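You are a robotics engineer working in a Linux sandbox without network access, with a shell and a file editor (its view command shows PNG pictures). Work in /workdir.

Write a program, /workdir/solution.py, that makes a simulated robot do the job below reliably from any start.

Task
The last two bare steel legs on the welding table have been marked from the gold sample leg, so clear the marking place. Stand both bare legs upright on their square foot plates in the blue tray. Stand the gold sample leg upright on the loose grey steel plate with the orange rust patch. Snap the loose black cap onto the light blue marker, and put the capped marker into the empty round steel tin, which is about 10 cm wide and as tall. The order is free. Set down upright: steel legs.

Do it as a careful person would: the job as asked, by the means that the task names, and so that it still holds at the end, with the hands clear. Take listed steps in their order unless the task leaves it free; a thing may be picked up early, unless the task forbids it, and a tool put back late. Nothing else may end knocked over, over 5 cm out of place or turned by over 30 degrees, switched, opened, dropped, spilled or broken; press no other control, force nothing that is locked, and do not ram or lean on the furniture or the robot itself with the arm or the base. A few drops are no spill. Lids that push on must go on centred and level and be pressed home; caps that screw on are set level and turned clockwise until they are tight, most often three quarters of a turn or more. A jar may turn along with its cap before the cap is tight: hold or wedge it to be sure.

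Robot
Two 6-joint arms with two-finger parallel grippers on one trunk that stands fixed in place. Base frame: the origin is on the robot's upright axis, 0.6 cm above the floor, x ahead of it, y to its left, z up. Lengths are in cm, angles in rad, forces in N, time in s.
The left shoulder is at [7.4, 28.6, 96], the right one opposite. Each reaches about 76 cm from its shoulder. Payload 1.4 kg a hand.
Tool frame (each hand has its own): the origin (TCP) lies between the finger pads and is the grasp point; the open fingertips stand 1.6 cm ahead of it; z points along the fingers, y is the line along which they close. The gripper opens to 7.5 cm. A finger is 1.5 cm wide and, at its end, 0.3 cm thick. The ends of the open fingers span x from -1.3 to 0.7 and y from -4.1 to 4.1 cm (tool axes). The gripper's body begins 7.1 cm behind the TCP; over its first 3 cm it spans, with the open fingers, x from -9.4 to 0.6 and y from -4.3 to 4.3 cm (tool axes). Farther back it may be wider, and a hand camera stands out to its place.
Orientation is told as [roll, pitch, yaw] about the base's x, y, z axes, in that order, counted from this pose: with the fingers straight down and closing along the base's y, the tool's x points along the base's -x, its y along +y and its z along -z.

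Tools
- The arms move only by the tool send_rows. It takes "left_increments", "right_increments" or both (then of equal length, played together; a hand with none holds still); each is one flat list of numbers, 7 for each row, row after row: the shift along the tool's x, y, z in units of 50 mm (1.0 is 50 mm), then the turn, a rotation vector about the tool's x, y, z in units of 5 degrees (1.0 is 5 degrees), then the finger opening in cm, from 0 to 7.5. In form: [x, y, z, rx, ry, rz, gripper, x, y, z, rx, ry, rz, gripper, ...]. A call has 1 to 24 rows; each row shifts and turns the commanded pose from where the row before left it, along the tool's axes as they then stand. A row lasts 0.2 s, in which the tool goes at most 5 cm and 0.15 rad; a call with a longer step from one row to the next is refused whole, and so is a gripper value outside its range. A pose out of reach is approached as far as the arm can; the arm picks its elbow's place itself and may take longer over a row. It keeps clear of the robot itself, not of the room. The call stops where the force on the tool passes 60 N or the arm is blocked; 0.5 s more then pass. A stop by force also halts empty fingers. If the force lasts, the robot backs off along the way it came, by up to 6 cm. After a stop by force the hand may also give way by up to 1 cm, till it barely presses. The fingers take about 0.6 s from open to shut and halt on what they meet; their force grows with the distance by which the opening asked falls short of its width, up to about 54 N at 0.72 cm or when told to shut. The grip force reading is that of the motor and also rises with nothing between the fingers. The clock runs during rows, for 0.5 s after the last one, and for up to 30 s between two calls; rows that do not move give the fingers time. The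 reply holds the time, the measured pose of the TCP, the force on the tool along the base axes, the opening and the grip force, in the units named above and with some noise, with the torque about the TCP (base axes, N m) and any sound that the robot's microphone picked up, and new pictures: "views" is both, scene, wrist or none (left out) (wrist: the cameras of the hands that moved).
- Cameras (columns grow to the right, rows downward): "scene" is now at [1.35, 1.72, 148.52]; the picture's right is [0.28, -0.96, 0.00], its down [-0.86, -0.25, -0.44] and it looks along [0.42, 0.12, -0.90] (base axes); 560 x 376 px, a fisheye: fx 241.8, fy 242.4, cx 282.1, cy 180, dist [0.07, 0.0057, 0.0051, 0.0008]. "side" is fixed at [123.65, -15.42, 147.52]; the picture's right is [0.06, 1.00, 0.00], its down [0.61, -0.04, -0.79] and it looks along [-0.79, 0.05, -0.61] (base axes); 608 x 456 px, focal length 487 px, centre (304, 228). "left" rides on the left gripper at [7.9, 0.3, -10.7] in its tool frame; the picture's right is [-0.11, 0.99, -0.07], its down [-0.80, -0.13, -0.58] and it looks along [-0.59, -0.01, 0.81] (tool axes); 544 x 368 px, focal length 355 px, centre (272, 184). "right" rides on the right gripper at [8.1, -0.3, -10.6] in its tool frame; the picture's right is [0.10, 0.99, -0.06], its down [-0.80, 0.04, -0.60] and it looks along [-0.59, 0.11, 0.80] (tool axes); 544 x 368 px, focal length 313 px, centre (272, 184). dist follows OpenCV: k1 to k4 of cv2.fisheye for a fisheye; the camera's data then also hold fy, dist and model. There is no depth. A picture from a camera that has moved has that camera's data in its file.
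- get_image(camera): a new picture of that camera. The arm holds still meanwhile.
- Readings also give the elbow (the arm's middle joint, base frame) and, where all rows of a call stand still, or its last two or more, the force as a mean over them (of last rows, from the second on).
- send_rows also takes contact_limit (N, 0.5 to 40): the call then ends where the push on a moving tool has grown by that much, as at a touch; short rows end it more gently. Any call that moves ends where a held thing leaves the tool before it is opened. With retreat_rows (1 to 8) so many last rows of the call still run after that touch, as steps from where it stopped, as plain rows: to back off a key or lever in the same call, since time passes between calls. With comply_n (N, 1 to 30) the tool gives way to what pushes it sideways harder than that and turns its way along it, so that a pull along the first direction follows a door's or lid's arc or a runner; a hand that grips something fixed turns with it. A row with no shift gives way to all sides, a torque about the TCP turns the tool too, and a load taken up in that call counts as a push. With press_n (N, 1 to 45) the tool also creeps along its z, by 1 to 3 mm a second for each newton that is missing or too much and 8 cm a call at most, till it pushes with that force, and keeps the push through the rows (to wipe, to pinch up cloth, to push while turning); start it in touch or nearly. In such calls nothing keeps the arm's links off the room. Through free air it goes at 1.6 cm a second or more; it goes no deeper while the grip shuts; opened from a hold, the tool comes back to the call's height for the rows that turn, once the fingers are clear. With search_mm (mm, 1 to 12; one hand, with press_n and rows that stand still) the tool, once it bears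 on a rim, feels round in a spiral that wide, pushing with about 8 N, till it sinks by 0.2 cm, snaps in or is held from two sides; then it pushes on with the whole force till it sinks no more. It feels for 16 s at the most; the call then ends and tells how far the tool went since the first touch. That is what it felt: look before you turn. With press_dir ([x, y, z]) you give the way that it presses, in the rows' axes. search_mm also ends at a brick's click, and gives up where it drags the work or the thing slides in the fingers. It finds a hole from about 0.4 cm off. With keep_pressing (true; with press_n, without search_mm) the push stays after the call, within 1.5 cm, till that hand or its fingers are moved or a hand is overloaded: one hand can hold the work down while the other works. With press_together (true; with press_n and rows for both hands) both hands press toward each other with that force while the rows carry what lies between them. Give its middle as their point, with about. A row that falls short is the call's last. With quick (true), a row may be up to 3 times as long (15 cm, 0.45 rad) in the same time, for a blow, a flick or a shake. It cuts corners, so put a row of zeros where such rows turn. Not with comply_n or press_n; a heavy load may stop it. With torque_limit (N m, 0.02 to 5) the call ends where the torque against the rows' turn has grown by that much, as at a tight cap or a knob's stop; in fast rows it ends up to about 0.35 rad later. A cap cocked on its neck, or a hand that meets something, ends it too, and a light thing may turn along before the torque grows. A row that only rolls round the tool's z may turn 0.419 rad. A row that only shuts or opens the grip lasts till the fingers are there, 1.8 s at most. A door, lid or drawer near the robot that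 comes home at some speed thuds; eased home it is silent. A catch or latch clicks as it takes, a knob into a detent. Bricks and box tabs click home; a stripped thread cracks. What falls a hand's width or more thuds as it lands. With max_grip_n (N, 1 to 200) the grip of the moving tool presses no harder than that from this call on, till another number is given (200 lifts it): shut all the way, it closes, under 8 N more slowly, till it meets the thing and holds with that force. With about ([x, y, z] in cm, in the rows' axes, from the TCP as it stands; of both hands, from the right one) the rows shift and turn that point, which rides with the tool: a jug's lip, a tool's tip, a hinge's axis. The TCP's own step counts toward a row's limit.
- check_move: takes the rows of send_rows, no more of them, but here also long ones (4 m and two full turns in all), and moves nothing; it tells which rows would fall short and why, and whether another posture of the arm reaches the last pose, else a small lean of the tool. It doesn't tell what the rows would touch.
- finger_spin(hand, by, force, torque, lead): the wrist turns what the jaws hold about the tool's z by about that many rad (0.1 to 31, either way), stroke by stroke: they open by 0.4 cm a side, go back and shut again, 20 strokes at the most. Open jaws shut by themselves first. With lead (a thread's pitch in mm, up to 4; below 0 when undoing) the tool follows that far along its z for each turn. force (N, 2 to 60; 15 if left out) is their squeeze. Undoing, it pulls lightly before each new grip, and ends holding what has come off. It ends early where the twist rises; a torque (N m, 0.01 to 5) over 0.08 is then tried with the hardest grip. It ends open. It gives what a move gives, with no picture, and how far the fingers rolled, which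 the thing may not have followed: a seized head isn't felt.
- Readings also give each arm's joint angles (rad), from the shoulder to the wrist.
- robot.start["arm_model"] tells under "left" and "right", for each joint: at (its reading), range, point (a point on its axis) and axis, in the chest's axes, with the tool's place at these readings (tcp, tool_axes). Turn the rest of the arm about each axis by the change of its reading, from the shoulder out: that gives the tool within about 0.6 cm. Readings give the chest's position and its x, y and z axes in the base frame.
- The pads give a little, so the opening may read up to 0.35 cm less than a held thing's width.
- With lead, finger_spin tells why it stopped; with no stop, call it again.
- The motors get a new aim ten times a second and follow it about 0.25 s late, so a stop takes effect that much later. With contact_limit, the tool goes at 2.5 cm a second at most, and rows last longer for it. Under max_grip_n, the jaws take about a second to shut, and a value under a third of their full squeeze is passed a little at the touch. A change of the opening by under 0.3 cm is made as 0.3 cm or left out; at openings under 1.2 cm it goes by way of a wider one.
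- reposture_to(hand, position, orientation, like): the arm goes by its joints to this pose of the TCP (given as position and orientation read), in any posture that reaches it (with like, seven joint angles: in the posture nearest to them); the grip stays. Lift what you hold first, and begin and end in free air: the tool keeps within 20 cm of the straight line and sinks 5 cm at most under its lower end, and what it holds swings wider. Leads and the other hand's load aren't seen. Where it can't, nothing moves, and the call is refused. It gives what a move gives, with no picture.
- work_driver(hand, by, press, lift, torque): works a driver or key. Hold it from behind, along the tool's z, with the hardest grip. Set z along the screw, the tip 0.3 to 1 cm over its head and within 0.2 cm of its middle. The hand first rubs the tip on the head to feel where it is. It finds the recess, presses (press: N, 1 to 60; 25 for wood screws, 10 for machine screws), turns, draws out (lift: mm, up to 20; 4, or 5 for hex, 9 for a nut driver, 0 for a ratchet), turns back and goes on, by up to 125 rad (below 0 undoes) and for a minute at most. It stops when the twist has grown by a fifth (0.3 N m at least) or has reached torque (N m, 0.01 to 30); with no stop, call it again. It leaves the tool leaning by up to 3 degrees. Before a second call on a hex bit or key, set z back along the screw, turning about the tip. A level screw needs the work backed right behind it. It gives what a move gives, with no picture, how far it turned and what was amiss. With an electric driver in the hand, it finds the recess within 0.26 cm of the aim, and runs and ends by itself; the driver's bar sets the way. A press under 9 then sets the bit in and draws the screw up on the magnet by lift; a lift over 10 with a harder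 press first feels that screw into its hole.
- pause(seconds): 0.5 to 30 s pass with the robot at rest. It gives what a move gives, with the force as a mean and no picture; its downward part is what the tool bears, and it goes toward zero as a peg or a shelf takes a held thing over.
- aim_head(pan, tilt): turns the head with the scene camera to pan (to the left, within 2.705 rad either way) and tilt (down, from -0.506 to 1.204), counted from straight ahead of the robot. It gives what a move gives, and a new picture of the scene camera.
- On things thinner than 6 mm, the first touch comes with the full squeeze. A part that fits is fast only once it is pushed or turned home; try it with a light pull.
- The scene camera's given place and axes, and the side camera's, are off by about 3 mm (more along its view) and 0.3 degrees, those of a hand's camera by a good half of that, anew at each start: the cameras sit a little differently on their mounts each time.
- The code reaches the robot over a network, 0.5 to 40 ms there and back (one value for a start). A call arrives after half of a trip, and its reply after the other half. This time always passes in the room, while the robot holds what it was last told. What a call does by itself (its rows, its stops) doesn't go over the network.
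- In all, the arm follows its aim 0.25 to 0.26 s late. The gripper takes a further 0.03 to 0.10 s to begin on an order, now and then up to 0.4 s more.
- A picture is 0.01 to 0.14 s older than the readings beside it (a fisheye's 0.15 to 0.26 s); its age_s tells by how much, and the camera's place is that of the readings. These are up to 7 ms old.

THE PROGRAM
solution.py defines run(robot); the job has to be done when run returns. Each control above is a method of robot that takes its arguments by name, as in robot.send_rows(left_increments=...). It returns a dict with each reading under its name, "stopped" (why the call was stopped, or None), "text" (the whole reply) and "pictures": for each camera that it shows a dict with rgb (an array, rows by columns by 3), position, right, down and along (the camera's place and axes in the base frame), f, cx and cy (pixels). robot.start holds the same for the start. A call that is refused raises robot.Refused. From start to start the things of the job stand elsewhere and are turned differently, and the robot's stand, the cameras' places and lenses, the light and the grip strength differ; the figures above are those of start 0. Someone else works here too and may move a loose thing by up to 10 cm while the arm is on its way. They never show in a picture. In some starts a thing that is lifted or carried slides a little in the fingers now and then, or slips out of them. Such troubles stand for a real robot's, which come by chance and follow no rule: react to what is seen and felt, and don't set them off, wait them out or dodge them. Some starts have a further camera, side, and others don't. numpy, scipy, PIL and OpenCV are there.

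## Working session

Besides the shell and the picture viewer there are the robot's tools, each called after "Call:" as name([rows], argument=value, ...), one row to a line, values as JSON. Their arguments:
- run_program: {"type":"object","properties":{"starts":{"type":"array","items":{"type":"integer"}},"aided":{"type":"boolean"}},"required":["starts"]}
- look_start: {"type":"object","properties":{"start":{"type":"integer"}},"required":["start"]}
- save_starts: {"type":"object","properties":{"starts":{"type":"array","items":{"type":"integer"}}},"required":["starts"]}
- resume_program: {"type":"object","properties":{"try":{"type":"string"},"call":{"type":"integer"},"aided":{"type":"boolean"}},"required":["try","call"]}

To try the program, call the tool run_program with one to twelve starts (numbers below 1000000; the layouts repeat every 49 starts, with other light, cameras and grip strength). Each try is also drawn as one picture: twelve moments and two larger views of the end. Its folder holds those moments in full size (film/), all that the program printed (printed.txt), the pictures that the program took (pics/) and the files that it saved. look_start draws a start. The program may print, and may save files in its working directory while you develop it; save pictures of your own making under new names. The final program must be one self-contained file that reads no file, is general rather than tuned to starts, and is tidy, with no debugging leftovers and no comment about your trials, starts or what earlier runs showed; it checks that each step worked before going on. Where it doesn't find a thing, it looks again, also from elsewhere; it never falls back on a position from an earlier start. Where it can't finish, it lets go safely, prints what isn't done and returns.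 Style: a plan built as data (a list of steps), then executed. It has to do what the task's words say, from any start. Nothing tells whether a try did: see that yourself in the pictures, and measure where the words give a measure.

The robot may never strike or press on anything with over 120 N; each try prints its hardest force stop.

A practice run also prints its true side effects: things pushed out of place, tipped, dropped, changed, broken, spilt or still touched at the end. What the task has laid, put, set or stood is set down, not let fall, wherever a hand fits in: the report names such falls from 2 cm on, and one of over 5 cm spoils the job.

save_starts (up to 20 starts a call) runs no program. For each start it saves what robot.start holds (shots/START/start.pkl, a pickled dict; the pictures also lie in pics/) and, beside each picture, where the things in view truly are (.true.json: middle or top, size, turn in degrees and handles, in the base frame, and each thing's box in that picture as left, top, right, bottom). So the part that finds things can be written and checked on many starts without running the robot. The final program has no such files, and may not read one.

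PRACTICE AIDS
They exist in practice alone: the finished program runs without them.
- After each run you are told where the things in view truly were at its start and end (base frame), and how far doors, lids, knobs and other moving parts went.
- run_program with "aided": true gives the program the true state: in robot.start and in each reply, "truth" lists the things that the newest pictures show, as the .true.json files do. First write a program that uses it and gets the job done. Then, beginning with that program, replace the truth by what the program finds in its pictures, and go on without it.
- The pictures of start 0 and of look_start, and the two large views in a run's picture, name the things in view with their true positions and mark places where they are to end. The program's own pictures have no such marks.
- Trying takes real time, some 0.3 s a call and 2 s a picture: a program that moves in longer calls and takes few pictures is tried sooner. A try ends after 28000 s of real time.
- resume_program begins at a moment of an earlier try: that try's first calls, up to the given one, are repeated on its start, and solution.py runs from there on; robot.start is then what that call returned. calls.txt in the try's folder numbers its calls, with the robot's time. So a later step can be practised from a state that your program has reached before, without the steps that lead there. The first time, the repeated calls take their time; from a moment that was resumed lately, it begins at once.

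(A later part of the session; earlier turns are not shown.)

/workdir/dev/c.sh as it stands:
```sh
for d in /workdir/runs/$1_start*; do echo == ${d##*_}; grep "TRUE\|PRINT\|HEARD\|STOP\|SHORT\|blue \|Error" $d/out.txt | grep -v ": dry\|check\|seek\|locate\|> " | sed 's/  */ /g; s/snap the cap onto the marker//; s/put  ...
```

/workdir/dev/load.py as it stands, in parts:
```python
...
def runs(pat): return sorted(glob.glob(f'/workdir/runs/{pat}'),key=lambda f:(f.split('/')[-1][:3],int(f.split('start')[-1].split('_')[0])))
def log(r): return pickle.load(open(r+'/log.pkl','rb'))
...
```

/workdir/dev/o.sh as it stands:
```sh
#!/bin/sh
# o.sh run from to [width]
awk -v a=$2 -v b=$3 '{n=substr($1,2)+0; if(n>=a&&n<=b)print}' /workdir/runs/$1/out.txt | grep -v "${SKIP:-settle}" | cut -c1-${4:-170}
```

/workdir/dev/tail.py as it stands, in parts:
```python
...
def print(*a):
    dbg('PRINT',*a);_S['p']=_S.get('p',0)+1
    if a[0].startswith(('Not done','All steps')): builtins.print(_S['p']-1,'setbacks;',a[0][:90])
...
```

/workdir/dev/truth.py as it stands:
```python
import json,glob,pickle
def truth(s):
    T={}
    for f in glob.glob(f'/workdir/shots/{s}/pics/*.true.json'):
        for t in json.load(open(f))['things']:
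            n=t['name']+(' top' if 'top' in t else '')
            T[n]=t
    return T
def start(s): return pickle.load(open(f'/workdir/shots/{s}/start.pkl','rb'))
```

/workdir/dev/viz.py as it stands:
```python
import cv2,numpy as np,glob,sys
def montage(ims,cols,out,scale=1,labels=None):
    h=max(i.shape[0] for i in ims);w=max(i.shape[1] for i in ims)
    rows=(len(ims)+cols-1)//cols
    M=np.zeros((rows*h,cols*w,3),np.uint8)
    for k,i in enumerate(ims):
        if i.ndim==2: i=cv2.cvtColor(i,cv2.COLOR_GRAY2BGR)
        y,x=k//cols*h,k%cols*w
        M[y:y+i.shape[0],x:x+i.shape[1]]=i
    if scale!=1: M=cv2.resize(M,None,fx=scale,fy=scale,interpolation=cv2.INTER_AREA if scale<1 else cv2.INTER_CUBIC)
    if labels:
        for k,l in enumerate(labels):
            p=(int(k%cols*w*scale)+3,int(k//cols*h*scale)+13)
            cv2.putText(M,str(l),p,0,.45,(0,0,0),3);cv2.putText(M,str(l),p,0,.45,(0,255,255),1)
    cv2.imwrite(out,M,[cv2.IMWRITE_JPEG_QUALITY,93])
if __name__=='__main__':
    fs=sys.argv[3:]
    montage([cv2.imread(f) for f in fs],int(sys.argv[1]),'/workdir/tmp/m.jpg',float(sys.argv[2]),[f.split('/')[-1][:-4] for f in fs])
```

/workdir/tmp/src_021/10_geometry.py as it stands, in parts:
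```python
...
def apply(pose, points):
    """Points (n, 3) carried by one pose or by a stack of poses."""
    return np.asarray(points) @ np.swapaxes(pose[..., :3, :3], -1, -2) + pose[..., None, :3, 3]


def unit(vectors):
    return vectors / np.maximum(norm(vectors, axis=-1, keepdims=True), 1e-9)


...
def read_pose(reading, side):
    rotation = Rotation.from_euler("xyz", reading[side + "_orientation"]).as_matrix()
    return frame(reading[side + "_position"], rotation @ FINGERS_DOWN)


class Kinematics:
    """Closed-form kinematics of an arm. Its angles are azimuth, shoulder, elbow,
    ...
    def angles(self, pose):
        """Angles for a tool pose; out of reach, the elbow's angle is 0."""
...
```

Call:
run_program(starts=[223,202,216,224,241,209,208,196,229,215,197,221], aided=true)

```text
start 223: the program ran to its end; ended at 1250 s after 386 calls; force stops 0; side effects: none; picture: runs/022_start223/film.png
truly, at the start (base frame, cm): fresh steel leg middle [3.7, -67.6, 81.9], turned -66.0 degrees; blue steel tray top [26.7, -77.2, 73.2], turned -82.0 degrees; marked steel leg middle [65.6, -57.0, 81.9], turned 48.0 degrees; gold sample leg middle [4.8, -89.0, 81.9], turned -1.0 degrees; rusty plate middle [5.2, -46.6, 73.2], turned -173.0 degrees; marker middle [18.4, -50.4, 73.6], turned -158.0 degrees; quench tin middle [51.7, -32.2, 78.0], turned 61.0 degrees; marker cap middle [25.7, -42.6, 73.7], turned -176.0 degrees; blue steel tray middle [26.7, -77.2, 75.0], turned -82.0 degrees
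truly, at the end (base frame, cm): fresh steel leg middle [3.7, -67.6, 81.9], turned -66.0 degrees; blue steel tray top [26.7, -77.2, 73.2], turned -82.0 degrees; marked steel leg middle [65.6, -57.0, 81.9], turned 48.0 degrees; gold sample leg middle [4.8, -89.0, 81.9], turned -1.0 degrees; rusty plate middle [5.2, -46.6, 73.2], turned -173.0 degrees; marker middle [18.4, -50.4, 73.6], turned -158.0 degrees; quench tin middle [51.7, -32.2, 78.0], turned 61.0 degrees; tape scrap middle [-37.2, -60.0, 73.1], its own corners [[-36.1, -58.2, 73.0], [-39.3, -59.7, 73.4], [-38.3, -61.8, 73.4], [-35.1, -60.4, 73.0]], 100% lying open
5 setbacks; Not done: stand the first bare leg in the tray; stand the second bare leg in the tray; sna

start 202: the program ran to its end; ended at 1036 s after 415 calls; force stops 0; side effects: none; picture: runs/022_start202/film.png
truly, at the start (base frame, cm): fresh steel leg middle [62.4, -31.3, 80.5], turned -162.0 degrees; blue steel tray top [76.2, 0.3, 71.9], turned 161.0 degrees; marked steel leg middle [61.9, 25.9, 80.5], turned 67.0 degrees; gold sample leg middle [76.7, -26.5, 80.5], turned -12.0 degrees; rusty plate middle [43.9, -23.8, 71.9], turned -165.0 degrees; marker middle [46.7, -4.4, 72.3], turned -86.0 degrees; quench tin middle [40.8, 22.5, 76.6], turned -15.0 degrees; marker cap middle [38.6, 1.7, 72.3], turned -84.0 degrees
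truly, at the end (base frame, cm): fresh steel leg middle [67.9, -0.4, 80.9], turned -109.0 degrees; blue steel tray top [76.3, 0.3, 71.9], turned 161.0 degrees; marked steel leg middle [80.9, -4.2, 80.9], turned -3.0 degrees; gold sample leg middle [44.4, -23.4, 81.0], turned 14.0 degrees; rusty plate middle [43.9, -23.8, 71.9], turned -165.0 degrees; marker middle [41.2, 23.7, 78.3], turned 10.0 degrees; quench tin middle [41.0, 22.7, 76.6], turned -15.0 degrees
truly, parts that move: drill switch turns from 0 (shut) to 90 (open) degrees: 0 at the start, 0 to 0 on the way, 0 at the end; torch trigger slides from 0 (shut) to 5 (open) mm: -0 at the start, -0 to -0 on the way, -0 at the end; drill chuck turns from 0 (shut) to 360 (open) degrees: 0 at the start, 0 to 0 on the way, 0 at the end; drill feed lever turns from 0 (shut) to 150 (open) degrees: -0 at the start, -0 to -0 on the way, -0 at the end
0 setbacks; All steps are done.

start 216: the program ran to its end; ended at 797 s after 352 calls; force stops 0; side effects: none; picture: runs/022_start216/film.png
truly, at the start (base frame, cm): fresh steel leg middle [51.7, -24.7, 81.5], turned -40.0 degrees; blue steel tray top [65.1, 7.2, 72.8], turned -91.0 degrees; marked steel leg middle [53.0, 37.7, 81.5], turned -118.0 degrees; gold sample leg middle [76.7, -24.0, 81.5], turned 141.0 degrees; rusty plate middle [32.3, -24.2, 72.8], turned 110.0 degrees; marker middle [41.1, -9.4, 73.2], turned -78.0 degrees; quench tin middle [37.2, 23.9, 77.6], turned -153.0 degrees; marker cap middle [32.7, 0.1, 73.3], turned -83.0 degrees; tape scrap middle [52.9, -62.0, 72.7], its own corners [[51.0, -60.9, 72.6], [52.6, -64.1, 73.1], [54.7, -63.0, 73.1], [53.1, -59.9, 72.6]], 100% lying open
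truly, at the end (base frame, cm): fresh steel leg middle [61.4, 1.2, 81.9], turned -1.0 degrees; blue steel tray top [65.1, 7.2, 72.8], turned -91.0 degrees; marked steel leg middle [65.1, 13.1, 81.9], turned -90.0 degrees; gold sample leg middle [31.7, -24.2, 82.0], turned -161.0 degrees; rusty plate middle [32.3, -24.2, 72.8], turned 110.0 degrees; marker middle [37.6, 22.5, 79.3], turned -75.0 degrees; quench tin middle [37.1, 23.4, 77.6], turned -153.0 degrees
truly, parts that move: drill switch turns from 0 (shut) to 90 (open) degrees: 0 at the start, 0 to 0 on the way, 0 at the end; drill chuck turns from 0 (shut) to 360 (open) degrees: 0 at the start, 0 to 0 on the way, 0 at the end; torch trigger slides from 0 (shut) to 5 (open) mm: -0 at the start, -0 to -0 on the way, -0 at the end; drill feed lever turns from 0 (shut) to 150 (open) degrees: -0 at the start, -0 to -0 on the way, -0 at the end
0 setbacks; All steps are done.

start 224: the program ran to its end; ended at 1502 s after 578 calls; force stops 0; side effects: none; picture: runs/022_start224/film.png
truly, at the start (base frame, cm): fresh steel leg middle [58.9, -28.1, 80.3], turned -55.0 degrees; blue steel tray top [73.1, 12.2, 71.6], turned 5.0 degrees; marked steel leg middle [45.0, 32.3, 80.3], turned 127.0 degrees; gold sample leg middle [79.4, -18.6, 80.3], turned 85.0 degrees; rusty plate middle [42.3, -25.9, 71.7], turned 178.0 degrees; marker middle [48.4, -3.0, 72.0], turned -107.0 degrees; quench tin middle [29.6, 15.1, 76.4], turned -120.0 degrees; marker cap middle [39.2, 2.6, 72.1], turned -88.0 degrees; tape scrap middle [54.5, -60.9, 71.6], its own corners [[52.7, -59.7, 71.4], [54.0, -62.9, 71.9], [56.3, -62.0, 71.9], [54.9, -58.8, 71.4]], 100% lying open
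truly, at the end (base frame, cm): fresh steel leg middle [79.1, 12.7, 80.7], turned 6.0 degrees; blue steel tray top [73.1, 12.2, 71.6], turned 5.0 degrees; marked steel leg middle [66.5, 14.6, 80.7], turned -174.0 degrees; gold sample leg middle [79.4, -18.6, 80.3], turned 85.0 degrees; rusty plate middle [42.3, -25.9, 71.7], turned 178.0 degrees; marker middle [29.8, 13.6, 78.0], turned -112.0 degrees; quench tin middle [29.9, 14.5, 76.4], turned -120.0 degrees
truly, parts that move: torch trigger slides from 0 (shut) to 5 (open) mm: -0 at the start, -0 to -0 on the way, -0 at the end; drill switch turns from 0 (shut) to 90 (open) degrees: 0 at the start, 0 to 0 on the way, 0 at the end
23 setbacks; Not done: stand the gold leg on the rusty plate

start 241: the program ran to its end; ended at 1117 s after 468 calls; force stops 0; side effects: none; picture: runs/022_start241/film.png
truly, at the start (base frame, cm): fresh steel leg middle [54.7, -28.0, 80.7], turned -173.0 degrees; blue steel tray top [76.3, -6.5, 72.0], turned -104.0 degrees; marked steel leg middle [46.9, 36.1, 80.7], turned 140.0 degrees; gold sample leg middle [75.9, -30.6, 80.7], turned -115.0 degrees; rusty plate middle [33.0, -26.2, 72.0], turned -116.0 degrees; marker middle [41.7, -8.0, 72.4], turned -88.0 degrees; quench tin middle [26.7, 17.4, 76.8], turned 121.0 degrees; marker cap middle [35.7, 0.6, 72.5], turned -92.0 degrees; tape scrap middle [46.6, -63.8, 71.9], its own corners [[44.9, -62.5, 71.8], [46.0, -65.9, 72.2], [48.3, -65.1, 72.2], [47.2, -61.8, 71.8]], 100% lying open
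truly, at the end (base frame, cm): fresh steel leg middle [72.7, -12.3, 81.1], turned -119.0 degrees; blue steel tray top [76.3, -6.5, 72.0], turned -104.0 degrees; marked steel leg middle [74.7, -0.2, 81.1], turned -103.0 degrees; gold sample leg middle [32.8, -26.6, 81.2], turned 64.0 degrees; rusty plate middle [33.0, -26.2, 72.0], turned -116.0 degrees; marker middle [26.6, 16.3, 78.4], turned -64.0 degrees; quench tin middle [26.8, 17.2, 76.8], turned 121.0 degrees
truly, parts that move: torch trigger slides from 0 (shut) to 5 (open) mm: -0 at the start, -0 to -0 on the way, -0 at the end; drill switch turns from 0 (shut) to 90 (open) degrees: 0 at the start, 0 to 0 on the way, 0 at the end; drill chuck turns from 0 (shut) to 360 (open) degrees: 0 at the start, 0 to 0 on the way, 0 at the end
2 setbacks; All steps are done.

start 209: the program ran to its end; ended at 1175 s after 454 calls; force stops 0; side effects: none; picture: runs/022_start209/film.png
truly, at the start (base frame, cm): fresh steel leg middle [55.8, -27.7, 81.7], turned -138.0 degrees; blue steel tray top [66.8, 10.5, 73.1], turned -171.0 degrees; marked steel leg middle [51.1, 38.3, 81.7], turned 139.0 degrees; gold sample leg middle [73.4, -11.9, 81.7], turned 11.0 degrees; rusty plate middle [22.6, -21.4, 73.1], turned -175.0 degrees; marker middle [41.3, -2.7, 73.5], turned -92.0 degrees; quench tin middle [40.3, 11.6, 77.8], turned 159.0 degrees; marker cap middle [31.5, 6.4, 73.5], turned -87.0 degrees; tape scrap middle [47.8, -56.8, 73.0], its own corners [[46.0, -55.6, 72.9], [47.4, -58.9, 73.3], [49.6, -58.0, 73.3], [48.2, -54.7, 72.9]], 100% lying open
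truly, at the end (base frame, cm): fresh steel leg middle [73.8, 8.4, 82.1], turned -81.0 degrees; blue steel tray top [66.8, 10.5, 73.1], turned -171.0 degrees; marked steel leg middle [60.3, 12.4, 82.1], turned -170.0 degrees; gold sample leg middle [22.2, -21.1, 82.2], turned 95.0 degrees; rusty plate middle [22.6, -21.4, 73.1], turned -175.0 degrees; marker middle [40.7, 11.1, 78.5], turned -33.0 degrees; quench tin middle [40.4, 11.6, 77.8], turned 159.0 degrees
truly, parts that move: drill switch turns from 0 (shut) to 90 (open) degrees: 0 at the start, 0 to 0 on the way, 0 at the end; torch trigger slides from 0 (shut) to 5 (open) mm: -0 at the start, -0 to -0 on the way, -0 at the end; drill chuck turns from 0 (shut) to 360 (open) degrees: 0 at the start, 0 to 0 on the way, 0 at the end; drill feed lever turns from 0 (shut) to 150 (open) degrees: -0 at the start, -0 to -0 on the way, -0 at the end
1 setbacks; All steps are done.

start 208: the program ran to its end; ended at 745 s after 340 calls; force stops 0; side effects: none; picture: runs/022_start208/film.png
truly, at the start (base frame, cm): fresh steel leg middle [50.9, -10.7, 80.8], turned 4.0 degrees; blue steel tray top [69.6, 16.7, 72.1], turned -164.0 degrees; marked steel leg middle [49.7, 55.5, 80.8], turned 54.0 degrees; gold sample leg middle [75.1, -8.5, 80.8], turned -25.0 degrees; rusty plate middle [30.6, -8.3, 72.1], turned 53.0 degrees; marker middle [41.5, 4.1, 72.5], turned -68.0 degrees; quench tin middle [38.4, 25.0, 76.9], turned -121.0 degrees; marker cap middle [34.1, 12.0, 72.6], turned -85.0 degrees; tape scrap middle [52.3, -50.7, 72.0], its own corners [[50.4, -49.6, 71.9], [51.9, -52.8, 72.3], [54.1, -51.8, 72.3], [52.6, -48.6, 71.9]], 100% lying open
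truly, at the end (base frame, cm): fresh steel leg middle [74.5, 20.7, 81.2], turned 15.0 degrees; blue steel tray top [69.6, 16.7, 72.1], turned -164.0 degrees; marked steel leg middle [63.0, 18.1, 81.2], turned 17.0 degrees; gold sample leg middle [31.2, -7.9, 81.3], turned 52.0 degrees; rusty plate middle [30.6, -8.3, 72.1], turned 53.0 degrees; marker middle [38.8, 25.9, 78.5], turned 66.0 degrees; quench tin middle [38.4, 25.1, 76.9], turned -121.0 degrees
truly, parts that move: torch trigger slides from 0 (shut) to 5 (open) mm: -0 at the start, -0 to -0 on the way, -0 at the end; drill switch turns from 0 (shut) to 90 (open) degrees: 0 at the start, 0 to 0 on the way, 0 at the end; drill chuck turns from 0 (shut) to 360 (open) degrees: 0 at the start, 0 to 0 on the way, 0 at the end
0 setbacks; All steps are done.

start 196: the program ran to its end; ended at 796 s after 330 calls; force stops 0; side effects: none; picture: runs/022_start196/film.png
truly, at the start (base frame, cm): fresh steel leg middle [57.6, -26.6, 80.3], turned 63.0 degrees; blue steel tray top [60.6, 0.9, 71.7], turned 171.0 degrees; marked steel leg middle [56.8, 22.5, 80.3], turned 179.0 degrees; gold sample leg middle [75.5, -34.0, 80.3], turned -34.0 degrees; rusty plate middle [36.8, -28.0, 71.7], turned 10.0 degrees; marker middle [45.9, -15.1, 72.1], turned -89.0 degrees; quench tin middle [28.2, 14.0, 76.4], turned 45.0 degrees; marker cap middle [37.6, -6.5, 72.1], turned -86.0 degrees; blue steel tray middle [60.6, 0.9, 73.4], turned 171.0 degrees
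truly, at the end (base frame, cm): fresh steel leg middle [66.2, -3.1, 80.7], turned -8.0 degrees; blue steel tray top [60.6, 0.9, 71.7], turned 171.0 degrees; marked steel leg middle [55.1, 4.4, 80.7], turned 172.0 degrees; gold sample leg middle [37.9, -27.8, 80.8], turned 9.0 degrees; rusty plate middle [36.6, -28.1, 71.7], turned 10.0 degrees; marker middle [29.1, 14.4, 77.4], turned -66.0 degrees; quench tin middle [28.2, 14.0, 76.4], turned 45.0 degrees
truly, parts that move: drill switch turns from 0 (shut) to 90 (open) degrees: 0 at the start, 0 to 0 on the way, 0 at the end; drill chuck turns from 0 (shut) to 360 (open) degrees: 0 at the start, 0 to 0 on the way, 0 at the end; drill quill slides from 0 (shut) to 53 (open) mm: -0 at the start, -0 to -0 on the way, -0 at the end
0 setbacks; All steps are done.

start 229: the program ran to its end; ended at 935 s after 407 calls; force stops 0; side effects: none; picture: runs/022_start229/film.png
truly, at the start (base frame, cm): fresh steel leg middle [58.0, -27.1, 79.9], turned -156.0 degrees; blue steel tray top [79.8, -12.3, 71.3], turned -83.0 degrees; marked steel leg middle [63.5, 28.9, 79.9], turned -87.0 degrees; gold sample leg middle [76.5, -40.4, 79.9], turned -169.0 degrees; rusty plate middle [35.5, -22.4, 71.3], turned 0.0 degrees; marker middle [48.5, -9.7, 71.7], turned -80.0 degrees; quench tin middle [34.6, 14.1, 76.0], turned -50.0 degrees; marker cap middle [41.7, -3.7, 71.7], turned -90.0 degrees
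truly, at the end (base frame, cm): fresh steel leg middle [76.6, -6.7, 80.3], turned -99.0 degrees; blue steel tray top [79.8, -12.3, 71.3], turned -83.0 degrees; marked steel leg middle [78.0, -18.7, 80.3], turned -85.0 degrees; gold sample leg middle [35.4, -22.3, 80.4], turned 180.0 degrees; rusty plate middle [35.5, -22.4, 71.3], turned 0.0 degrees; marker middle [34.4, 11.8, 78.3], turned -70.0 degrees; quench tin middle [34.6, 13.9, 76.0], turned -50.0 degrees
truly, parts that move: drill switch turns from 0 (shut) to 90 (open) degrees: 0 at the start, 0 to 0 on the way, 0 at the end; drill chuck turns from 0 (shut) to 360 (open) degrees: 0 at the start, 0 to 0 on the way, 0 at the end; drill quill slides from 0 (shut) to 53 (open) mm: -0 at the start, -0 to -0 on the way, -0 at the end; drill feed lever turns from 0 (shut) to 150 (open) degrees: -0 at the start, -0 to -0 on the way, -0 at the end
1 setbacks; All steps are done.

start 215: the program ran to its end; ended at 984 s after 395 calls; force stops 0; side effects: none; picture: runs/022_start215/film.png
truly, at the start (base frame, cm): fresh steel leg middle [56.7, -23.6, 80.3], turned 68.0 degrees; blue steel tray top [65.2, 1.8, 71.6], turned -86.0 degrees; marked steel leg middle [58.5, 40.3, 80.3], turned -43.0 degrees; gold sample leg middle [77.3, -21.9, 80.3], turned 11.0 degrees; rusty plate middle [28.4, -21.6, 71.6], turned 1.0 degrees; marker middle [44.1, -4.5, 72.0], turned -104.0 degrees; quench tin middle [34.2, 10.8, 76.4], turned -27.0 degrees; marker cap middle [37.1, 1.9, 72.1], turned -93.0 degrees; tape scrap middle [46.4, -62.7, 71.6], its own corners [[44.8, -61.3, 71.4], [45.8, -64.7, 71.9], [48.1, -64.1, 71.9], [47.1, -60.7, 71.4]], 100% lying open
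truly, at the end (base frame, cm): fresh steel leg middle [68.7, -4.0, 80.7], turned 5.0 degrees; blue steel tray top [65.2, 1.8, 71.6], turned -86.0 degrees; marked steel leg middle [61.7, 7.5, 80.7], turned -86.0 degrees; gold sample leg middle [28.2, -21.5, 80.8], turned 90.0 degrees; rusty plate middle [28.4, -21.6, 71.6], turned 1.0 degrees; marker middle [34.8, 12.0, 78.1], turned -29.0 degrees; quench tin middle [34.4, 10.9, 76.4], turned -27.0 degrees
truly, parts that move: torch trigger slides from 0 (shut) to 5 (open) mm: -0 at the start, -0 to -0 on the way, -0 at the end; drill switch turns from 0 (shut) to 90 (open) degrees: 0 at the start, 0 to 0 on the way, 0 at the end; drill chuck turns from 0 (shut) to 360 (open) degrees: 0 at the start, 0 to 0 on the way, 0 at the end
1 setbacks; All steps are done.

start 197: the program ran to its end; ended at 1183 s after 464 calls; force stops 0; side effects: none; picture: runs/022_start197/film.png
truly, at the start (base frame, cm): fresh steel leg middle [52.6, -33.2, 80.1], turned -69.0 degrees; blue steel tray top [62.2, 0.4, 71.4], turned 6.0 degrees; marked steel leg middle [40.9, 36.7, 80.1], turned 93.0 degrees; gold sample leg middle [69.4, -32.4, 80.1], turned 107.0 degrees; rusty plate middle [25.1, -34.7, 71.4], turned 95.0 degrees; marker middle [38.5, -12.5, 71.8], turned -80.0 degrees; quench tin middle [36.2, 17.9, 76.2], turned 14.0 degrees; marker cap middle [30.1, -5.7, 71.9], turned -83.0 degrees; tape scrap middle [50.6, -67.7, 71.3], its own corners [[48.7, -66.7, 71.2], [50.3, -69.8, 71.6], [52.4, -68.7, 71.6], [50.8, -65.6, 71.2]], 100% lying open
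truly, at the end (base frame, cm): fresh steel leg middle [69.5, -2.3, 80.5], turned 5.0 degrees; blue steel tray top [62.2, 0.4, 71.4], turned 6.0 degrees; marked steel leg middle [56.0, 3.0, 80.5], turned 5.0 degrees; gold sample leg middle [25.2, -35.3, 80.6], turned 94.0 degrees; rusty plate middle [25.1, -34.7, 71.4], turned 95.0 degrees; marker middle [37.1, 18.4, 77.8], turned 56.0 degrees; quench tin middle [36.3, 17.9, 76.2], turned 14.0 degrees
truly, parts that move: drill switch turns from 0 (shut) to 90 (open) degrees: 0 at the start, 0 to 0 on the way, 0 at the end; drill chuck turns from 0 (shut) to 360 (open) degrees: 0 at the start, 0 to 0 on the way, 0 at the end; drill quill slides from 0 (shut) to 53 (open) mm: -0 at the start, -0 to -0 on the way, -0 at the end; drill feed lever turns from 0 (shut) to 150 (open) degrees: -0 at the start, -0 to -0 on the way, -0 at the end; torch trigger slides from 0 (shut) to 5 (open) mm: -0 at the start, -0 to -0 on the way, -0 at the end
0 setbacks; All steps are done.

start 221: the program ran to its end; ended at 1081 s after 419 calls; force stops 0; side effects: none; picture: runs/022_start221/film.png
truly, at the start (base frame, cm): fresh steel leg middle [48.7, -28.4, 80.9], turned 28.0 degrees; blue steel tray top [67.6, 6.4, 72.3], turned 174.0 degrees; marked steel leg middle [46.5, 30.3, 80.9], turned 19.0 degrees; gold sample leg middle [67.1, -21.5, 80.9], turned 67.0 degrees; rusty plate middle [22.7, -22.3, 72.3], turned -102.0 degrees; marker middle [36.3, -8.0, 72.7], turned -87.0 degrees; quench tin middle [38.2, 18.3, 77.0], turned -125.0 degrees; marker cap middle [30.3, -1.2, 72.7], turned -91.0 degrees; tape scrap middle [42.3, -65.4, 72.2], its own corners [[40.6, -64.1, 72.1], [41.7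, -67.4, 72.5], [44.0, -66.7, 72.5], [42.9, -63.3, 72.1]], 100% lying open
truly, at the end (base frame, cm): fresh steel leg middle [73.2, 2.8, 81.3], turned -7.0 degrees; blue steel tray top [67.6, 6.4, 72.3], turned 174.0 degrees; marked steel leg middle [61.9, 10.0, 81.3], turned -6.0 degrees; gold sample leg middle [22.7, -22.4, 81.4], turned 168.0 degrees; rusty plate middle [22.7, -22.3, 72.3], turned -102.0 degrees; marker middle [38.9, 19.4, 78.1], turned -163.0 degrees; quench tin middle [38.2, 18.3, 77.0], turned -125.0 degrees
truly, parts that move: drill switch turns from 0 (shut) to 90 (open) degrees: 0 at the start, 0 to 0 on the way, 0 at the end; drill chuck turns from 0 (shut) to 360 (open) degrees: 0 at the start, 0 to 0 on the way, 0 at the end; torch trigger slides from 0 (shut) to 5 (open) mm: -0 at the start, -0 to -0 on the way, -0 at the end
0 setbacks; All steps are done.
```

```bash
cd /workdir && sh dev/c.sh 022 | grep -v "line_up\|blue " | awk '{k=$0; sub(/^\[[0-9]*\] /,"",k); if(k!=p)print; p=k}'; grep -h "blue [0-9]" runs/022*/out.txt | awk '{printf "%s ",$NF}'
```

```text
== start196
[215] insert 7 [ 5.61 -0.14 0.21] e [-0.05 0.11 -0.09] 
[225] HEARD snap
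[230] press 14 [ 5.46 -0.16 0.13] e [ 0.13 0.1 -0.07] 
[330] PRINT All steps are done.
== start197
[302] insert 2 [5.68 0.16 0.18] e [-0.06 0.13 -0.12] 
[315] HEARD snap
[320] press 17 [5.46 0.06 0.14] e [ 0.11 0.29 -0.13] 
[464] PRINT All steps are done.
== start202
[282] insert 1 [ 5.6 0.2 -0.03] e [-0.14 -0.01 0.05] 
[289] HEARD snap
[293] press 10 [ 5.46 0.16 -0.03] e [ 0.12 -0.03 -0.05] 
[415] PRINT All steps are done.
== start208
[197] insert 1 [ 5.66 -0.15 0.26] e [-0.23 0.08 -0.2 ] 
[202] HEARD snap
[206] press 8 [ 5.45 -0.21 0.13] e [-0.06 0.1 -0.07] 
[340] PRINT All steps are done.
== start209
[269] insert 2 [ 5.55 -0.21 0.16] e [-0. -0.16 0.13] 
[279] HEARD snap
[284] press 14 [ 5.49 -0.17 0.02] e [-0.04 -0.13 0.23] 
[357] PRINT gold leg on the rusty plate: the gold leg has moved
[454] PRINT All steps are done.
== start215
[167] PRINT : the cap has moved
[255] insert 7 [5.64 0.14 0.17] e [-0.09 0.06 -0.08] 
[261] HEARD snap
[265] press 9 [5.42 0.03 0.16] e [ 0.17 0.16 -0.19] 
[395] PRINT All steps are done.
== start216
[192] insert 1 [ 5.7 -0.13 0.18] e [-0.01 0.16 -0.12] 
[203] HEARD snap
[208] press 15 [ 5.47 -0.14 0.17] e [ 0.27 0.05 -0.13] 
[352] PRINT All steps are done.
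== start221
[264] insert 2 [5.68 0.22 0.12] e [-0.03 0.09 0.24] 
[274] HEARD snap
[279] press 14 [5.46 0.14 0.09] e [0.18 0.18 0.19] 
[419] PRINT All steps are done.
== start223
[64] PRINT find the things: the gold leg is nowhere to be seen
[386] PRINT Not done: first bare leg in the tray; stand the second bare leg in the tray; ; STOW; stand the gold leg on t
== start224
[238] insert 2 [ 5.39 -1.08 0.05] e [-0.05 0.28 0.14] 
[251] STOP stopped in row 5 (left hand): the arm was blocked; the commanded pose is now the measured one
[254] press 15 [ 5.67 -1.55 -0.45] e [-0.07 0.19 0.25] 
[255] PRINT : stopped in row 5 (left hand): the arm was blocked; the commanded pose is now the measured one
[286] insert 2 [ 5.4 -1.05 0.21] e [-0.06 0.12 0.02] 
[299] STOP stopped in row 5 (left hand): the arm was blocked; the commanded pose is now the measured one
[302] press 15 [ 6.33 -1.7 -0.25] e [-0.02 0.14 0.07] 
[303] PRINT : stopped in row 5 (left hand): the arm was blocked; the commanded pose is now the measured one
[335] insert 2 [ 5.55 -1.03 -0.04] e [-0.2 0.12 -0.01] 
[348] STOP stopped in row 5 (left hand): the arm was blocked; the commanded pose is now the measured one
[351] press 15 [ 6.26 -1.64 -0.53] e [0.05 0.02 0.12] 
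[352] PRINT : stopped in row 5 (left hand): the arm was blocked; the commanded pose is now the measured one
[390] insert 7 [5.64 0.24 0.17] e [-0.16 0.02 0.1 ] 
[394] HEARD snap
[398] press 7 [5.51 0.1 0.15] e [-0.01 0.14 0.1 ] 
[436] PRINT gold leg on the rusty plate: there is no fitting grasp
[578] PRINT Not done: gold leg on the rusty plate
== start229
[47] PRINT first bare leg in the tray: the first bare leg has moved
[265] insert 4 [5.64 0.17 0.01] e [-0.17 0.08 0.27] 
[275] HEARD snap
[280] press 14 [ 5.41 0.25 -0.04] e [-0.01 -0.12 0.27] 
[407] PRINT All steps are done.
== start241
[100] PRINT second bare leg in the tray: the second bare leg has moved
[253] insert 1 [5.63 0.14 0.26] e [-0. -0.04 -0.13] 
[266] STOP stopped in row 5 (left hand): the arm was blocked; the commanded pose is now the measured one
[269] press 15 [ 7.6 -0.38 0.22] e [ 0.2 -0.2 -0.06] 
[270] PRINT : stopped in row 5 (left hand): the arm was blocked; the commanded pose is now the measured one
[303] insert 2 [5.59 0.09 0.15] e [-0.02 0.01 -0.02] 
[312] HEARD snap
[317] press 13 [5.55 0.03 0.05] e [-0.11 0.12 -0.04] 
[468] PRINT All steps are done.
2.29 2.50 2.10 1.89 2.46 2.85 2.41 2.25 2.12 1.47 2.28 2.44 2.26 2.21 2.22 2.16 2.14 2.37 2.35 2.31 2.45 1.55 2.69 2.66 
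```

```bash
cd /workdir && sh dev/o.sh 022_start223 0 90 190 | head -50
```

```text
[6 18] check scene z71.3 gold 100% 0.32!! e96.2/-90 | first 100% 0.58 e2.0/-1 | second 29% 0.21!! e22.3/-171 | tin 100% 0.54 e1.4/-1 | cap 100% 0.64 e1.1/-179
[10 40] check left z72.9 gold 89% 0.34!! e96.2/-90 | first 86% 0.47 e1.1/0 | second 59% 0.20!! e22.3/-171 | tin 100% 0.59 e0.5/2 | cap 100% 0.54 e0.9/-179
[16 65] check right z72.8 gold 36% 0.11!! e96.2/-90 | first 45% 0.42!! e1.2/0 | second 9% 0.11!! e22.3/-171 | tin 93% 0.56 e0.5/2
[16 65] > locate gold leg
[18 69] check right z72.8 gold 90% 0.12!! e96.2/-90 | second 48% 0.13!! e22.3/-171
[20 74] check right z73.0 gold 100% 0.34!! e96.2/-90 | first 15% 0.32!! e1.1/0 | second 35% 0.13!! e22.3/-171 | tin 44% 0.48 e0.5/2
[20 74]   seek moved gold leg by [9.17 0.22] to [ 61.8  -17.69  72.79]
[20 74]   seek right z72.8 gold 84% 0.48 e91.3/-102 | first 15% 0.32!! e1.4/0 | second 35% 0.13!! e22.3/-171 | tin 44% 0.48 e0.7/2
[27 102] check left z72.7 gold 100% 0.21!! e91.4/-102 | first 36% 0.51 e1.4/0 | second 85% 0.19!! e22.3/-171 | tin 44% 0.56 e0.7/0
[34 128] check right z72.7 
[38 144] check right z72.7 
[40 149] check right z72.7 
[42 154] check right z72.7 cap 87% 0.46 e0.9/-179
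[44 162] check right z72.7 
[47 172] check right z72.7 
[49 178] check right z72.8 cap 100% 0.56 e0.8/-179
[51 183] check right z72.8 tin 30% 0.43 e0.7/0 | cap 100% 0.50 e0.6/-179
[53 190] check right z72.8 second 9% 0.10!! e22.3/-171 | tin 37% 0.52 e0.6/0
[55 195] check right z72.7 second 48% 0.26!! e22.3/-171 | tin 90% 0.55 e0.7/0
[57 201] check right z72.7 
[59 207] check right z72.7 first 62% 0.51 e0.9/0 | second 14% 0.09!! e22.3/-171 | tin 88% 0.60 e0.7/0
[62 219] check right z72.7 
[64 223] check right z72.7 cap 100% 0.49 e0.6/-179
[64 223] PRINT find the things: the gold leg is nowhere to be seen
[68 232] check scene z72.7 tray 50% 0.55 e1.2/0 | gold 71% 0.30!! e77.1/-46 | first 100% 0.61 e1.1/0 | second 35% 0.22!! e22.3/-171 | tin 100% 0.51 e0.7/0 | cap 100% 0.64 e0.7/-179 | plate 7
[72 252] check left z72.8 tray 79% 0.60 e1.2/0 | gold 33% 0.39!! e77.1/-46 | first 77% 0.47 e1.0/0 | second 25% 0.15!! e22.3/-171 | tin 81% 0.55 e0.6/1 | cap 100% 0.59 e0.7/-179
[78 276] check right z72.8 tray 20% 0.46 e1.3/0 | gold 37% 0.29!! e77.1/-46 | first 54% 0.41!! e1.0/0
[78 276] > locate blue tray
[80 281] check right z72.7 tray 38% 0.59 e1.4/0 | plate 37% 0.12!! e54.2/5
[82 286] check right z72.8 tray 72% 0.59 e1.1/0 | first 47% 0.32!! e1.0/0 | plate 45% 0.23!! e54.2/5
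[82 286] > locate gold leg
[85 294] check right z72.8 gold 92% 0.19!! e77.1/-46 | first 78% 0.44 e0.9/0
[87 299] check right z72.8 gold 59% 0.25!! e77.1/-46 | first 72% 0.42!! e0.9/0
```

```bash
cd /workdir && export OPENBLAS_NUM_THREADS=1 && cat > tmp/a.py <<'E'
exec(open('/workdir/dev/load.py').read())
o=[]
for s in range(49):
    T=pickle.load(open('tmp/lay%d.pkl'%s,'rb'));st=start(s)
    A=[np.arctan2(p[1,3],p[0,3]) for p in T.values()]
    o.append('%d:%s %.2f[%.1f,%.1f]'%(s,np.array(st['head pan, tilt']),np.mean(A),min(A),max(A)))
print(' | '.join(o))
print(log('runs/022_start223')[0][2]['head pan, tilt'])
E
python3 tmp/a.py; python3 dev/viz.py 2 1.2 runs/022_start223/v006_scene.jpg runs/022_start224/v006_scene.jpg; sh dev/o.sh 022_start224 205 256 170 | grep -v "squeeze [0-9]*\.5"
```

```text
0:[0.28 1.12] -0.14[-0.7,0.5] | 1:[0.25 1.2 ] -0.16[-0.9,0.7] | 2:[0.4 0.9] -0.08[-0.6,0.6] | 3:[0.24 1.2 ] -0.00[-0.4,0.6] | 4:[0.16 0.99] -0.04[-0.5,0.7] | 5:[-0.04  1.1 ] -0.10[-0.7,0.5] | 6:[-0.11  1.2 ] -0.06[-0.5,0.5] | 7:[0.15 0.76] -0.11[-0.6,0.6] | 8:[-0.29  0.9 ] -0.04[-0.6,0.6] | 9:[0.43 0.73] 0.18[-0.3,0.7] | 10:[-0.02  1.11] -0.02[-0.7,0.6] | 11:[-0.34  0.92] -0.82[-1.3,-0.3] | 12:[-0.02  0.82] 0.19[-0.3,0.8] | 13:[0.44 1.2 ] -0.02[-0.8,0.6] | 14:[-0.1   1.19] -0.14[-0.7,0.6] | 15:[0.34 1.  ] 0.00[-0.7,0.7] | 16:[-0.08  0.86] 0.04[-0.4,0.6] | 17:[-0.17  0.74] -0.16[-0.6,0.5] | 18:[0.18 1.04] -0.14[-0.7,0.5] | 19:[0.31 1.2 ] -0.05[-0.7,0.6] | 20:[0.23 0.76] -0.04[-0.6,0.6] | 21:[-0.01  0.91] -0.17[-0.8,0.5] | 22:[0.04 0.71] -0.05[-0.7,0.6] | 23:[0.33 1.05] 0.00[-0.5,0.7] | 24:[-0.4   1.07] -0.16[-0.8,0.5] | 25:[0.37 1.02] -0.09[-0.8,0.6] | 26:[0.33 1.2 ] 0.10[-0.5,0.7] | 27:[-0.67  1.  ] -1.16[-1.5,-0.6] | 28:[0.23 0.9 ] 0.00[-0.5,0.6] | 29:[-0.1  1.2] -0.12[-0.6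,0.6] | 30:[0.39 1.13] -0.10[-0.6,0.5] | 31:[0.13 0.95] -0.06[-0.5,0.6] | 32:[-0.34  0.95] -0.10[-0.8,0.7] | 33:[-0.25  1.05] -0.14[-0.6,0.4] | 34:[0.03 0.71] -0.09[-0.5,0.5] | 35:[-0.15  1.03] -0.19[-0.7,0.4] | 36:[-0.2   0.92] -0.06[-0.7,0.6] | 37:[0.4  1.03] -0.09[-0.6,0.5] | 38:[0.12 1.2 ] 0.03[-0.5,0.6] | 39:[0.14 1.18] -0.10[-0.7,0.7] | 40:[-0.3  1.2] -0.04[-0.5,0.6] | 41:[-0.41  1.2 ] -0.66[-1.1,-0.1] | 42:[-0.31  1.18] -0.06[-0.6,0.5] | 43:[-0.25  0.86] -0.63[-1.1,0.0] | 44:[-0.27  0.8 ] 0.01[-0.4,0.6] | 45:[-0.01  1.09] -0.07[-0.7,0.7] | 46:[0.28 1.2 ] 0.09[-0.5,0.7] | 47:[-0.24  0.77] -0.15[-0.7,0.5] | 48:[0.38 1.2 ] 0.05[-0.4,0.7]
[-1.025, 1.201]
[205 537]     right touch 0.8 -> True at [37.95  2.88 72.91] htl [ 0.04  0.55 -0.  ] err [-0.01  0.02  0.1 ] lift 0.0 gap 4.00
[206 539]     right fingers 0 -> None at [37.92  2.91 72.98] htl [ 0.04  0.55 -0.  ] err [-0.02  0.03  0.09] lift 0.0 gap 1.55
[216 575] check scene z71.3 tray 58% 0.52 e0.6/0 | gold 17% 0.60 e0.5/0 | first 83% 0.57 e0.4/0 | second 100% 0.57 e0.4/0 | tin 95% 0.47 e0.2/-2 | plate 87% 0.55 e0.4/0
[216 575] check scene z71.3 marker 72% 0.62 e0.4/165t112 | cap 62% 0.50 e0.3/-128t111
[217 575] check right z71.3 
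[217 575] check right z71.2 marker 44% 0.49 e0.3/165t112 | cap 100% 0.43 e0.4/-128t111
[221 583] check scene z71.3 tray 53% 0.58 e0.5/0 | gold 17% 0.61 e0.5/0 | first 86% 0.57 e0.4/0 | second 100% 0.56 e0.5/1 | tin 100% 0.50 e0.3/-2 | plate 83% 0.57 e0.5/0
[221 583] check scene z71.3 marker 69% 0.62 e0.4/166t111 | cap 56% 0.49 e0.4/-129t111
[222 583] check right z71.3 
[222 583] check right z71.3 marker 80% 0.51 e0.3/166t111 | cap 100% 0.36!! e0.4/-129t111
[224 588] check scene z71.3 tray 53% 0.59 e0.4/0 | gold 17% 0.61 e0.6/-1 | first 87% 0.56 e0.4/0 | second 100% 0.57 e0.5/1 | tin 100% 0.48 e0.3/-2 | plate 83% 0.57 e0.5/1
[224 588] check scene z71.3 marker 69% 0.64 e0.5/167t111 | cap 56% 0.53 e0.4/-129t111
[225 588] check right z71.3 
[225 588] check right z71.3 marker 61% 0.46 e0.4/166t111 | cap 100% 0.45 e0.4/-129t111
[227 591] check scene z71.3 tray 53% 0.59 e0.4/0 | gold 17% 0.62 e0.7/-2 | first 87% 0.55 e0.4/0 | second 100% 0.57 e0.5/1 | tin 100% 0.47 e0.3/-2 | plate 83% 0.58 e0.5/1
[227 591] check scene z71.3 marker 69% 0.63 e0.4/166t110 | cap 56% 0.53 e0.4/-130t111
[228 591] check right z71.3 
[228 591] check right z71.3 marker 52% 0.44 e0.4/166t110 | cap 100% 0.41!! e0.4/-130t111
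[235 599]     TRUE line_up 20 [ 9.14 -0.16 -0.16] est-true [-0.04  0.04  0.01] 
[238 609]     TRUE insert 2 [ 5.39 -1.08  0.05] est-true [-0.05  0.28  0.14] 
[240 612]       squeeze 5.0 5.06 [ 1. 10. -3.  0. -7.  3.] [ 1. -1.  1. -0. -3.  2.]
[242 615]       squeeze 10.0 4.75 [  1.  14.   2.  -4. -15.   3.] [  2.  -6.  11. -15.   1.  16.]
[244 618]       squeeze 15.0 4.57 [  1.  10.   3.  -1. -26.   1.] [  3.  -5.   7. -12.   5.  10.]
[246 621]       squeeze 20.0 4.37 [  2.  11.   3.  -4. -31.   6.] [  4.  -4.   5. -12.  11.  11.]
[248 624]       squeeze 25.0 4.20 [ -1.  15.   1.   1. -33.  -3.] [  4.  -8.   8. -16.  11.  20.]
[250 628]       squeeze 30.0 4.02 [ -1.  17.  -1.  -1. -37.  -5.] [  5.  -7.   4. -16.  14.  21.]
[251 629] STOP stopped in row 5 (left hand): the arm was blocked; the commanded pose is now the measured one
[254 631]     TRUE press 15 [ 5.67 -1.55 -0.45] est-true [-0.07  0.19  0.25] 
[255 634] PRINT snap the cap onto the marker: stopped in row 5 (left hand): the arm was blocked; the commanded pose is now the measured one
[255 634] > cap_marker
```

View /workdir/tmp/m.jpg

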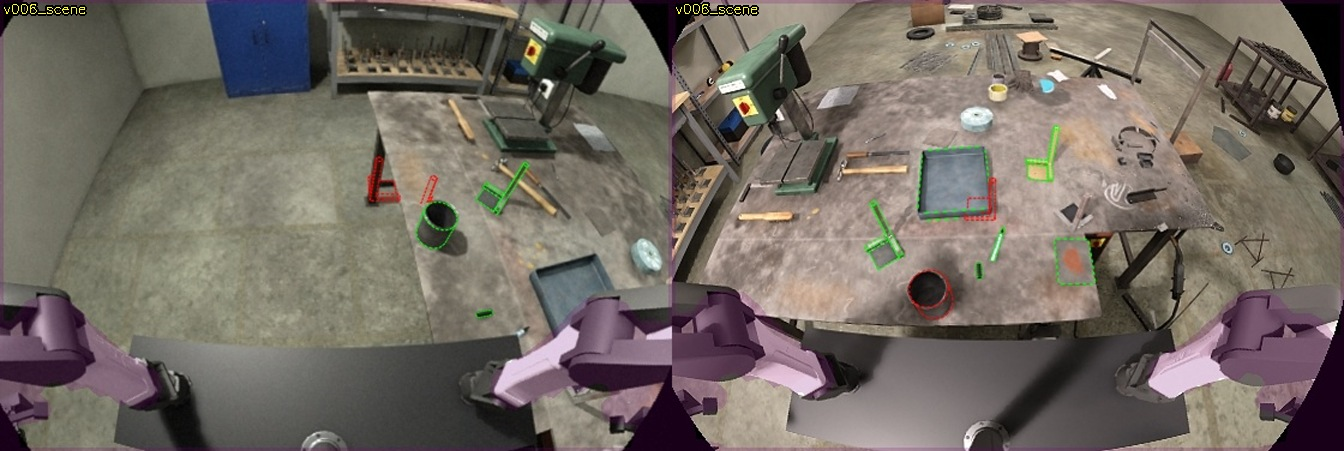

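```bash
cd /workdir && export OPENBLAS_NUM_THREADS=1 && cat > tmp/a.py <<'E'
exec(open('/workdir/dev/load.py').read())
import re
for r in runs('022*'):
    txt=open(r+'/out.txt').read();N=[int(a) for a in re.findall(r'\[(\d+) \d+\] +TRUE line_up',txt)]
    if not N: continue
    L=log(r)
    for n in N:
        i=n-1
        while L[i][0]=='send_rows': i-=1
        side=list(L[i+1][1])[0][:-11];P=[read_pose(L[j][2],side) for j in (i-2,*range(i+1,n))]
        K=Kinematics(L[0][2],side)
        ax=unit((read_pose(L[n+1][2],side)-P[-1])[:3,3]);
        k=np.array(L[n+1][1][side+'_increments']).reshape(-1,7)[:,:3].sum(0);ax=unit(k)
        tip=ax*10.8;Q=np.array([apply(inv(P[-1])@p,[tip])[0]-tip for p in P]);R=np.c_[ax,(0,1,0),np.cross(ax,(0,1,0))]
        print(r[-3:],side[0],*[q for q in (Q@R)[:-1]],(1000*(K.angles(P[1])-K.angles(P[-1]))).round(),(1000*(K.angles(P[-1])-K.angles(P[0]))).round())
E
python3 tmp/a.py | sed 's/  */ /g'; python3 dev/viz.py 2 1.3 runs/022_start224/v228_right.jpg runs/022_start224/v222_right.jpg; sh dev/o.sh 022_start241 252 270 120
```

```text
196 r [-0.69 0.25 -0.06] [0.05 0.08 0.01] [-6. 2. -1. 1. 10. -7.] [ 43. 17. 3. -18. -38. 30.]
197 l [-0.68 0.01 0.08] [ 0.08 0.02 -0.06] [0.02 0.31 0.12] [ 0.2 -0.22 0.02] [0.09 0.09 0.12] [0.15 0.26 0.15] [-1. 8. -2. -2. 5. -6.] [ 3. 21. 1. -32. -11. 7.]
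202 l [-0.76 0.06 0.03] [-0.11 0.15 -0.04] [ 1. -3. -3. 7. 3. 2.] [-22. 5. 3. -13. 24. -3.]
208 l [-0.91 -0.03 -0.24] [0.07 0.02 0.01] [ 1. 6. -6. 4. -5. 7.] [-20. 6. -26. -1. 7. -33.]
209 r [-0.86 -0.06 -0.04] [ 0.09 0.25 -0.22] [-0.17 -0.14 0.07] [ 0.08 0.16 -0.16] [-0.09 -0.01 0.07] [ 0.12 0.12 -0.04] [-6. 9. 0. 0. 4. -3.] [ 43. 24. 7. -19. -40. 27.]
215 l [-0.7 -0.11 -0.02] [ 0.09 -0.21 -0.21] [-0.09 -0.03 -0.09] [ 0.11 -0.2 -0.16] [-0.19 0.09 -0.07] [ 0.28 -0.39 -0.4 ] [ 3. 10. 0. -0. -0. -2.] [-39. 16. 8. -26. 34. -19.]
216 l [-0.96 0.08 -0.18] [-0.12 0.26 -0.24] [-0.05 -0.02 0.19] [-0.17 0.08 -0.25] [0.02 0.09 0.12] [-0.09 -0.06 -0.02] [ 4. 12. -1. -1. -3. 1.] [-26. 12. -29. -3. 6. -24.]
221 l [-0.89 -0.07 0.01] [0. 0. 0. 0. 0. 0.] [ -4. 30. -9. -27. -4. 2.]
224 l [-0.89 0.11 -0.03] [-0.11 -0.05 0.02] [-0.1 0.1 0.1] [-0.25 0.23 0.03] [-0.14 0.06 -0.12] [-0.28 0.44 0.33] [ 3. -9. 4. -1. -2. 11.] [-49. 39. 3. -14. 41. -43.]
224 l [-0.78 -0.01 -0.03] [ 0.11 -0.22 -0.06] [-0.1 0.07 0.08] [ 0.16 -0.09 -0.06] [ 2. 5. 2. -1. -3. 6.] [-22. 37. -2. -20. 22. -25.]
224 l [-0.54 -0.33 -0.14] [ 0.21 -0.58 -0.23] [ 0.16 -0.02 0.02] [ 0.23 -0.23 -0.1 ] [0.05 0. 0.13] [ 0.46 -0.69 -0.03] [ 1. 15. 2. 5. 1. -0.] [-15. 23. -7. -17. 11. -15.]
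224 l [-0.84 -0.3 -0.26] [ 0.19 -0.61 -0.23] [ 0.01 -0.21 -0.08] [ 0.29 -0.52 -0.24] [-0.06 -0.21 -0.17] [ 0.07 -0.49 -0.35] [ 6. 12. 3. 5. -7. 2.] [-23. 30. -5. -25. 13. -17.]
229 l [-0.73 -0.2 -0.06] [ 0. -0.52 -0.24] [ 0. -0.17 -0.11] [-0.01 -0.36 -0.23] [-0.12 -0.11 -0.08] [ 0.04 -0.48 -0.36] [-2. 7. 4. 2. 11. -0.] [-25. 16. 2. -24. 11. -8.]
241 l [-0.74 -0.01 -0.09] [ 0.26 -0.27 -0.13] [ 0.06 -0.19 -0.07] [ 0.26 -0.31 -0.2 ] [0.08 0.06 0.06] [ 0.19 -0.17 -0.11] [-2. 14. 2. -4. 3. 1.] [-19. 31. -2. -16. 14. -15.]
241 l [-0.54 -0.33 -0.27] [ 0.24 -0.47 -0.29] [ 0.09 0.1 -0.06] [ 0.26 -0.59 -0.33] [ 0.02 -0.07 0.03] [ 0.14 -0.33 -0.24] [ 2. 17. -0. 1. 2. -5.] [-22. 16. -5. -13. 16. -16.]
[253 619]     TRUE insert 1 [5.63 0.14 0.26] est-true [-0.   -0.04 -0.13] 
[254 620]       squeeze 2.5 5.56 [-1.  4. -5.  8.  0. -5.] [ 0.  3. -4.  3.  0. -2.]
[255 622]       squeeze 5.0 5.38 [-1.  4. -4.  8. -6.  2.] [ 1. -0. -1. -2.  2.  3.]
[256 623]       squeeze 7.5 5.29 [-1.  2. -2.  5. -8.  4.] [ 1.  1. -3. -2.  5. -2.]
[257 625]       squeeze 10.0 5.17 [-2.  4. -2.  7. -8.  6.] [ 1. -1. -2. -4.  7.  1.]
[258 626]       squeeze 12.5 5.08 [ -1.   2.  -2.   8. -12.   6.] [ 2.  1. -4. -3. 11.  1.]
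[259 628]       squeeze 15.0 4.89 [ -3.   5.  -3.   8. -13.   1.] [ 4.  1. -7. -3. 13. -3.]
[260 630]       squeeze 17.5 4.82 [ -3.   6.  -4.  10. -14.  -1.] [ 3.  1. -6. -4. 17.  2.]
[261 631]       squeeze 20.0 4.63 [ -1.   9.  -5.  11. -17.  -3.] [  3.   0.  -5. -10.  21.  -0.]
[262 633]       squeeze 22.5 4.39 [ -1.  14.  -4.  12. -19.  -3.] [ 5.  1. -9. -8. 22. -2.]
[263 634]       squeeze 25.0 4.30 [ -3.  12.  -3.  14. -22.  -2.] [  6.   2. -11.  -6.  24.  -7.]
[264 636]       squeeze 27.5 4.19 [ -2.  12.  -3.  16. -26.  -6.] [ 7.  0. -8. -9. 29. -8.]
[265 637]       squeeze 30.0 4.09 [ -3.  11.  -3.  18. -28.  -8.] [  7.   0.  -8. -10.  34.  -6.]
[266 639] STOP stopped in row 5 (left hand): the arm was blocked; the commanded pose is now the measured one
[269 641]     TRUE press 15 [ 7.6  -0.38  0.22] est-true [ 0.2  -0.2  -0.06] 
[270 644] PRINT snap the cap onto the marker: stopped in row 5 (left hand): the arm was blocked; the commanded pose is n
[270 644] > cap_marker
```

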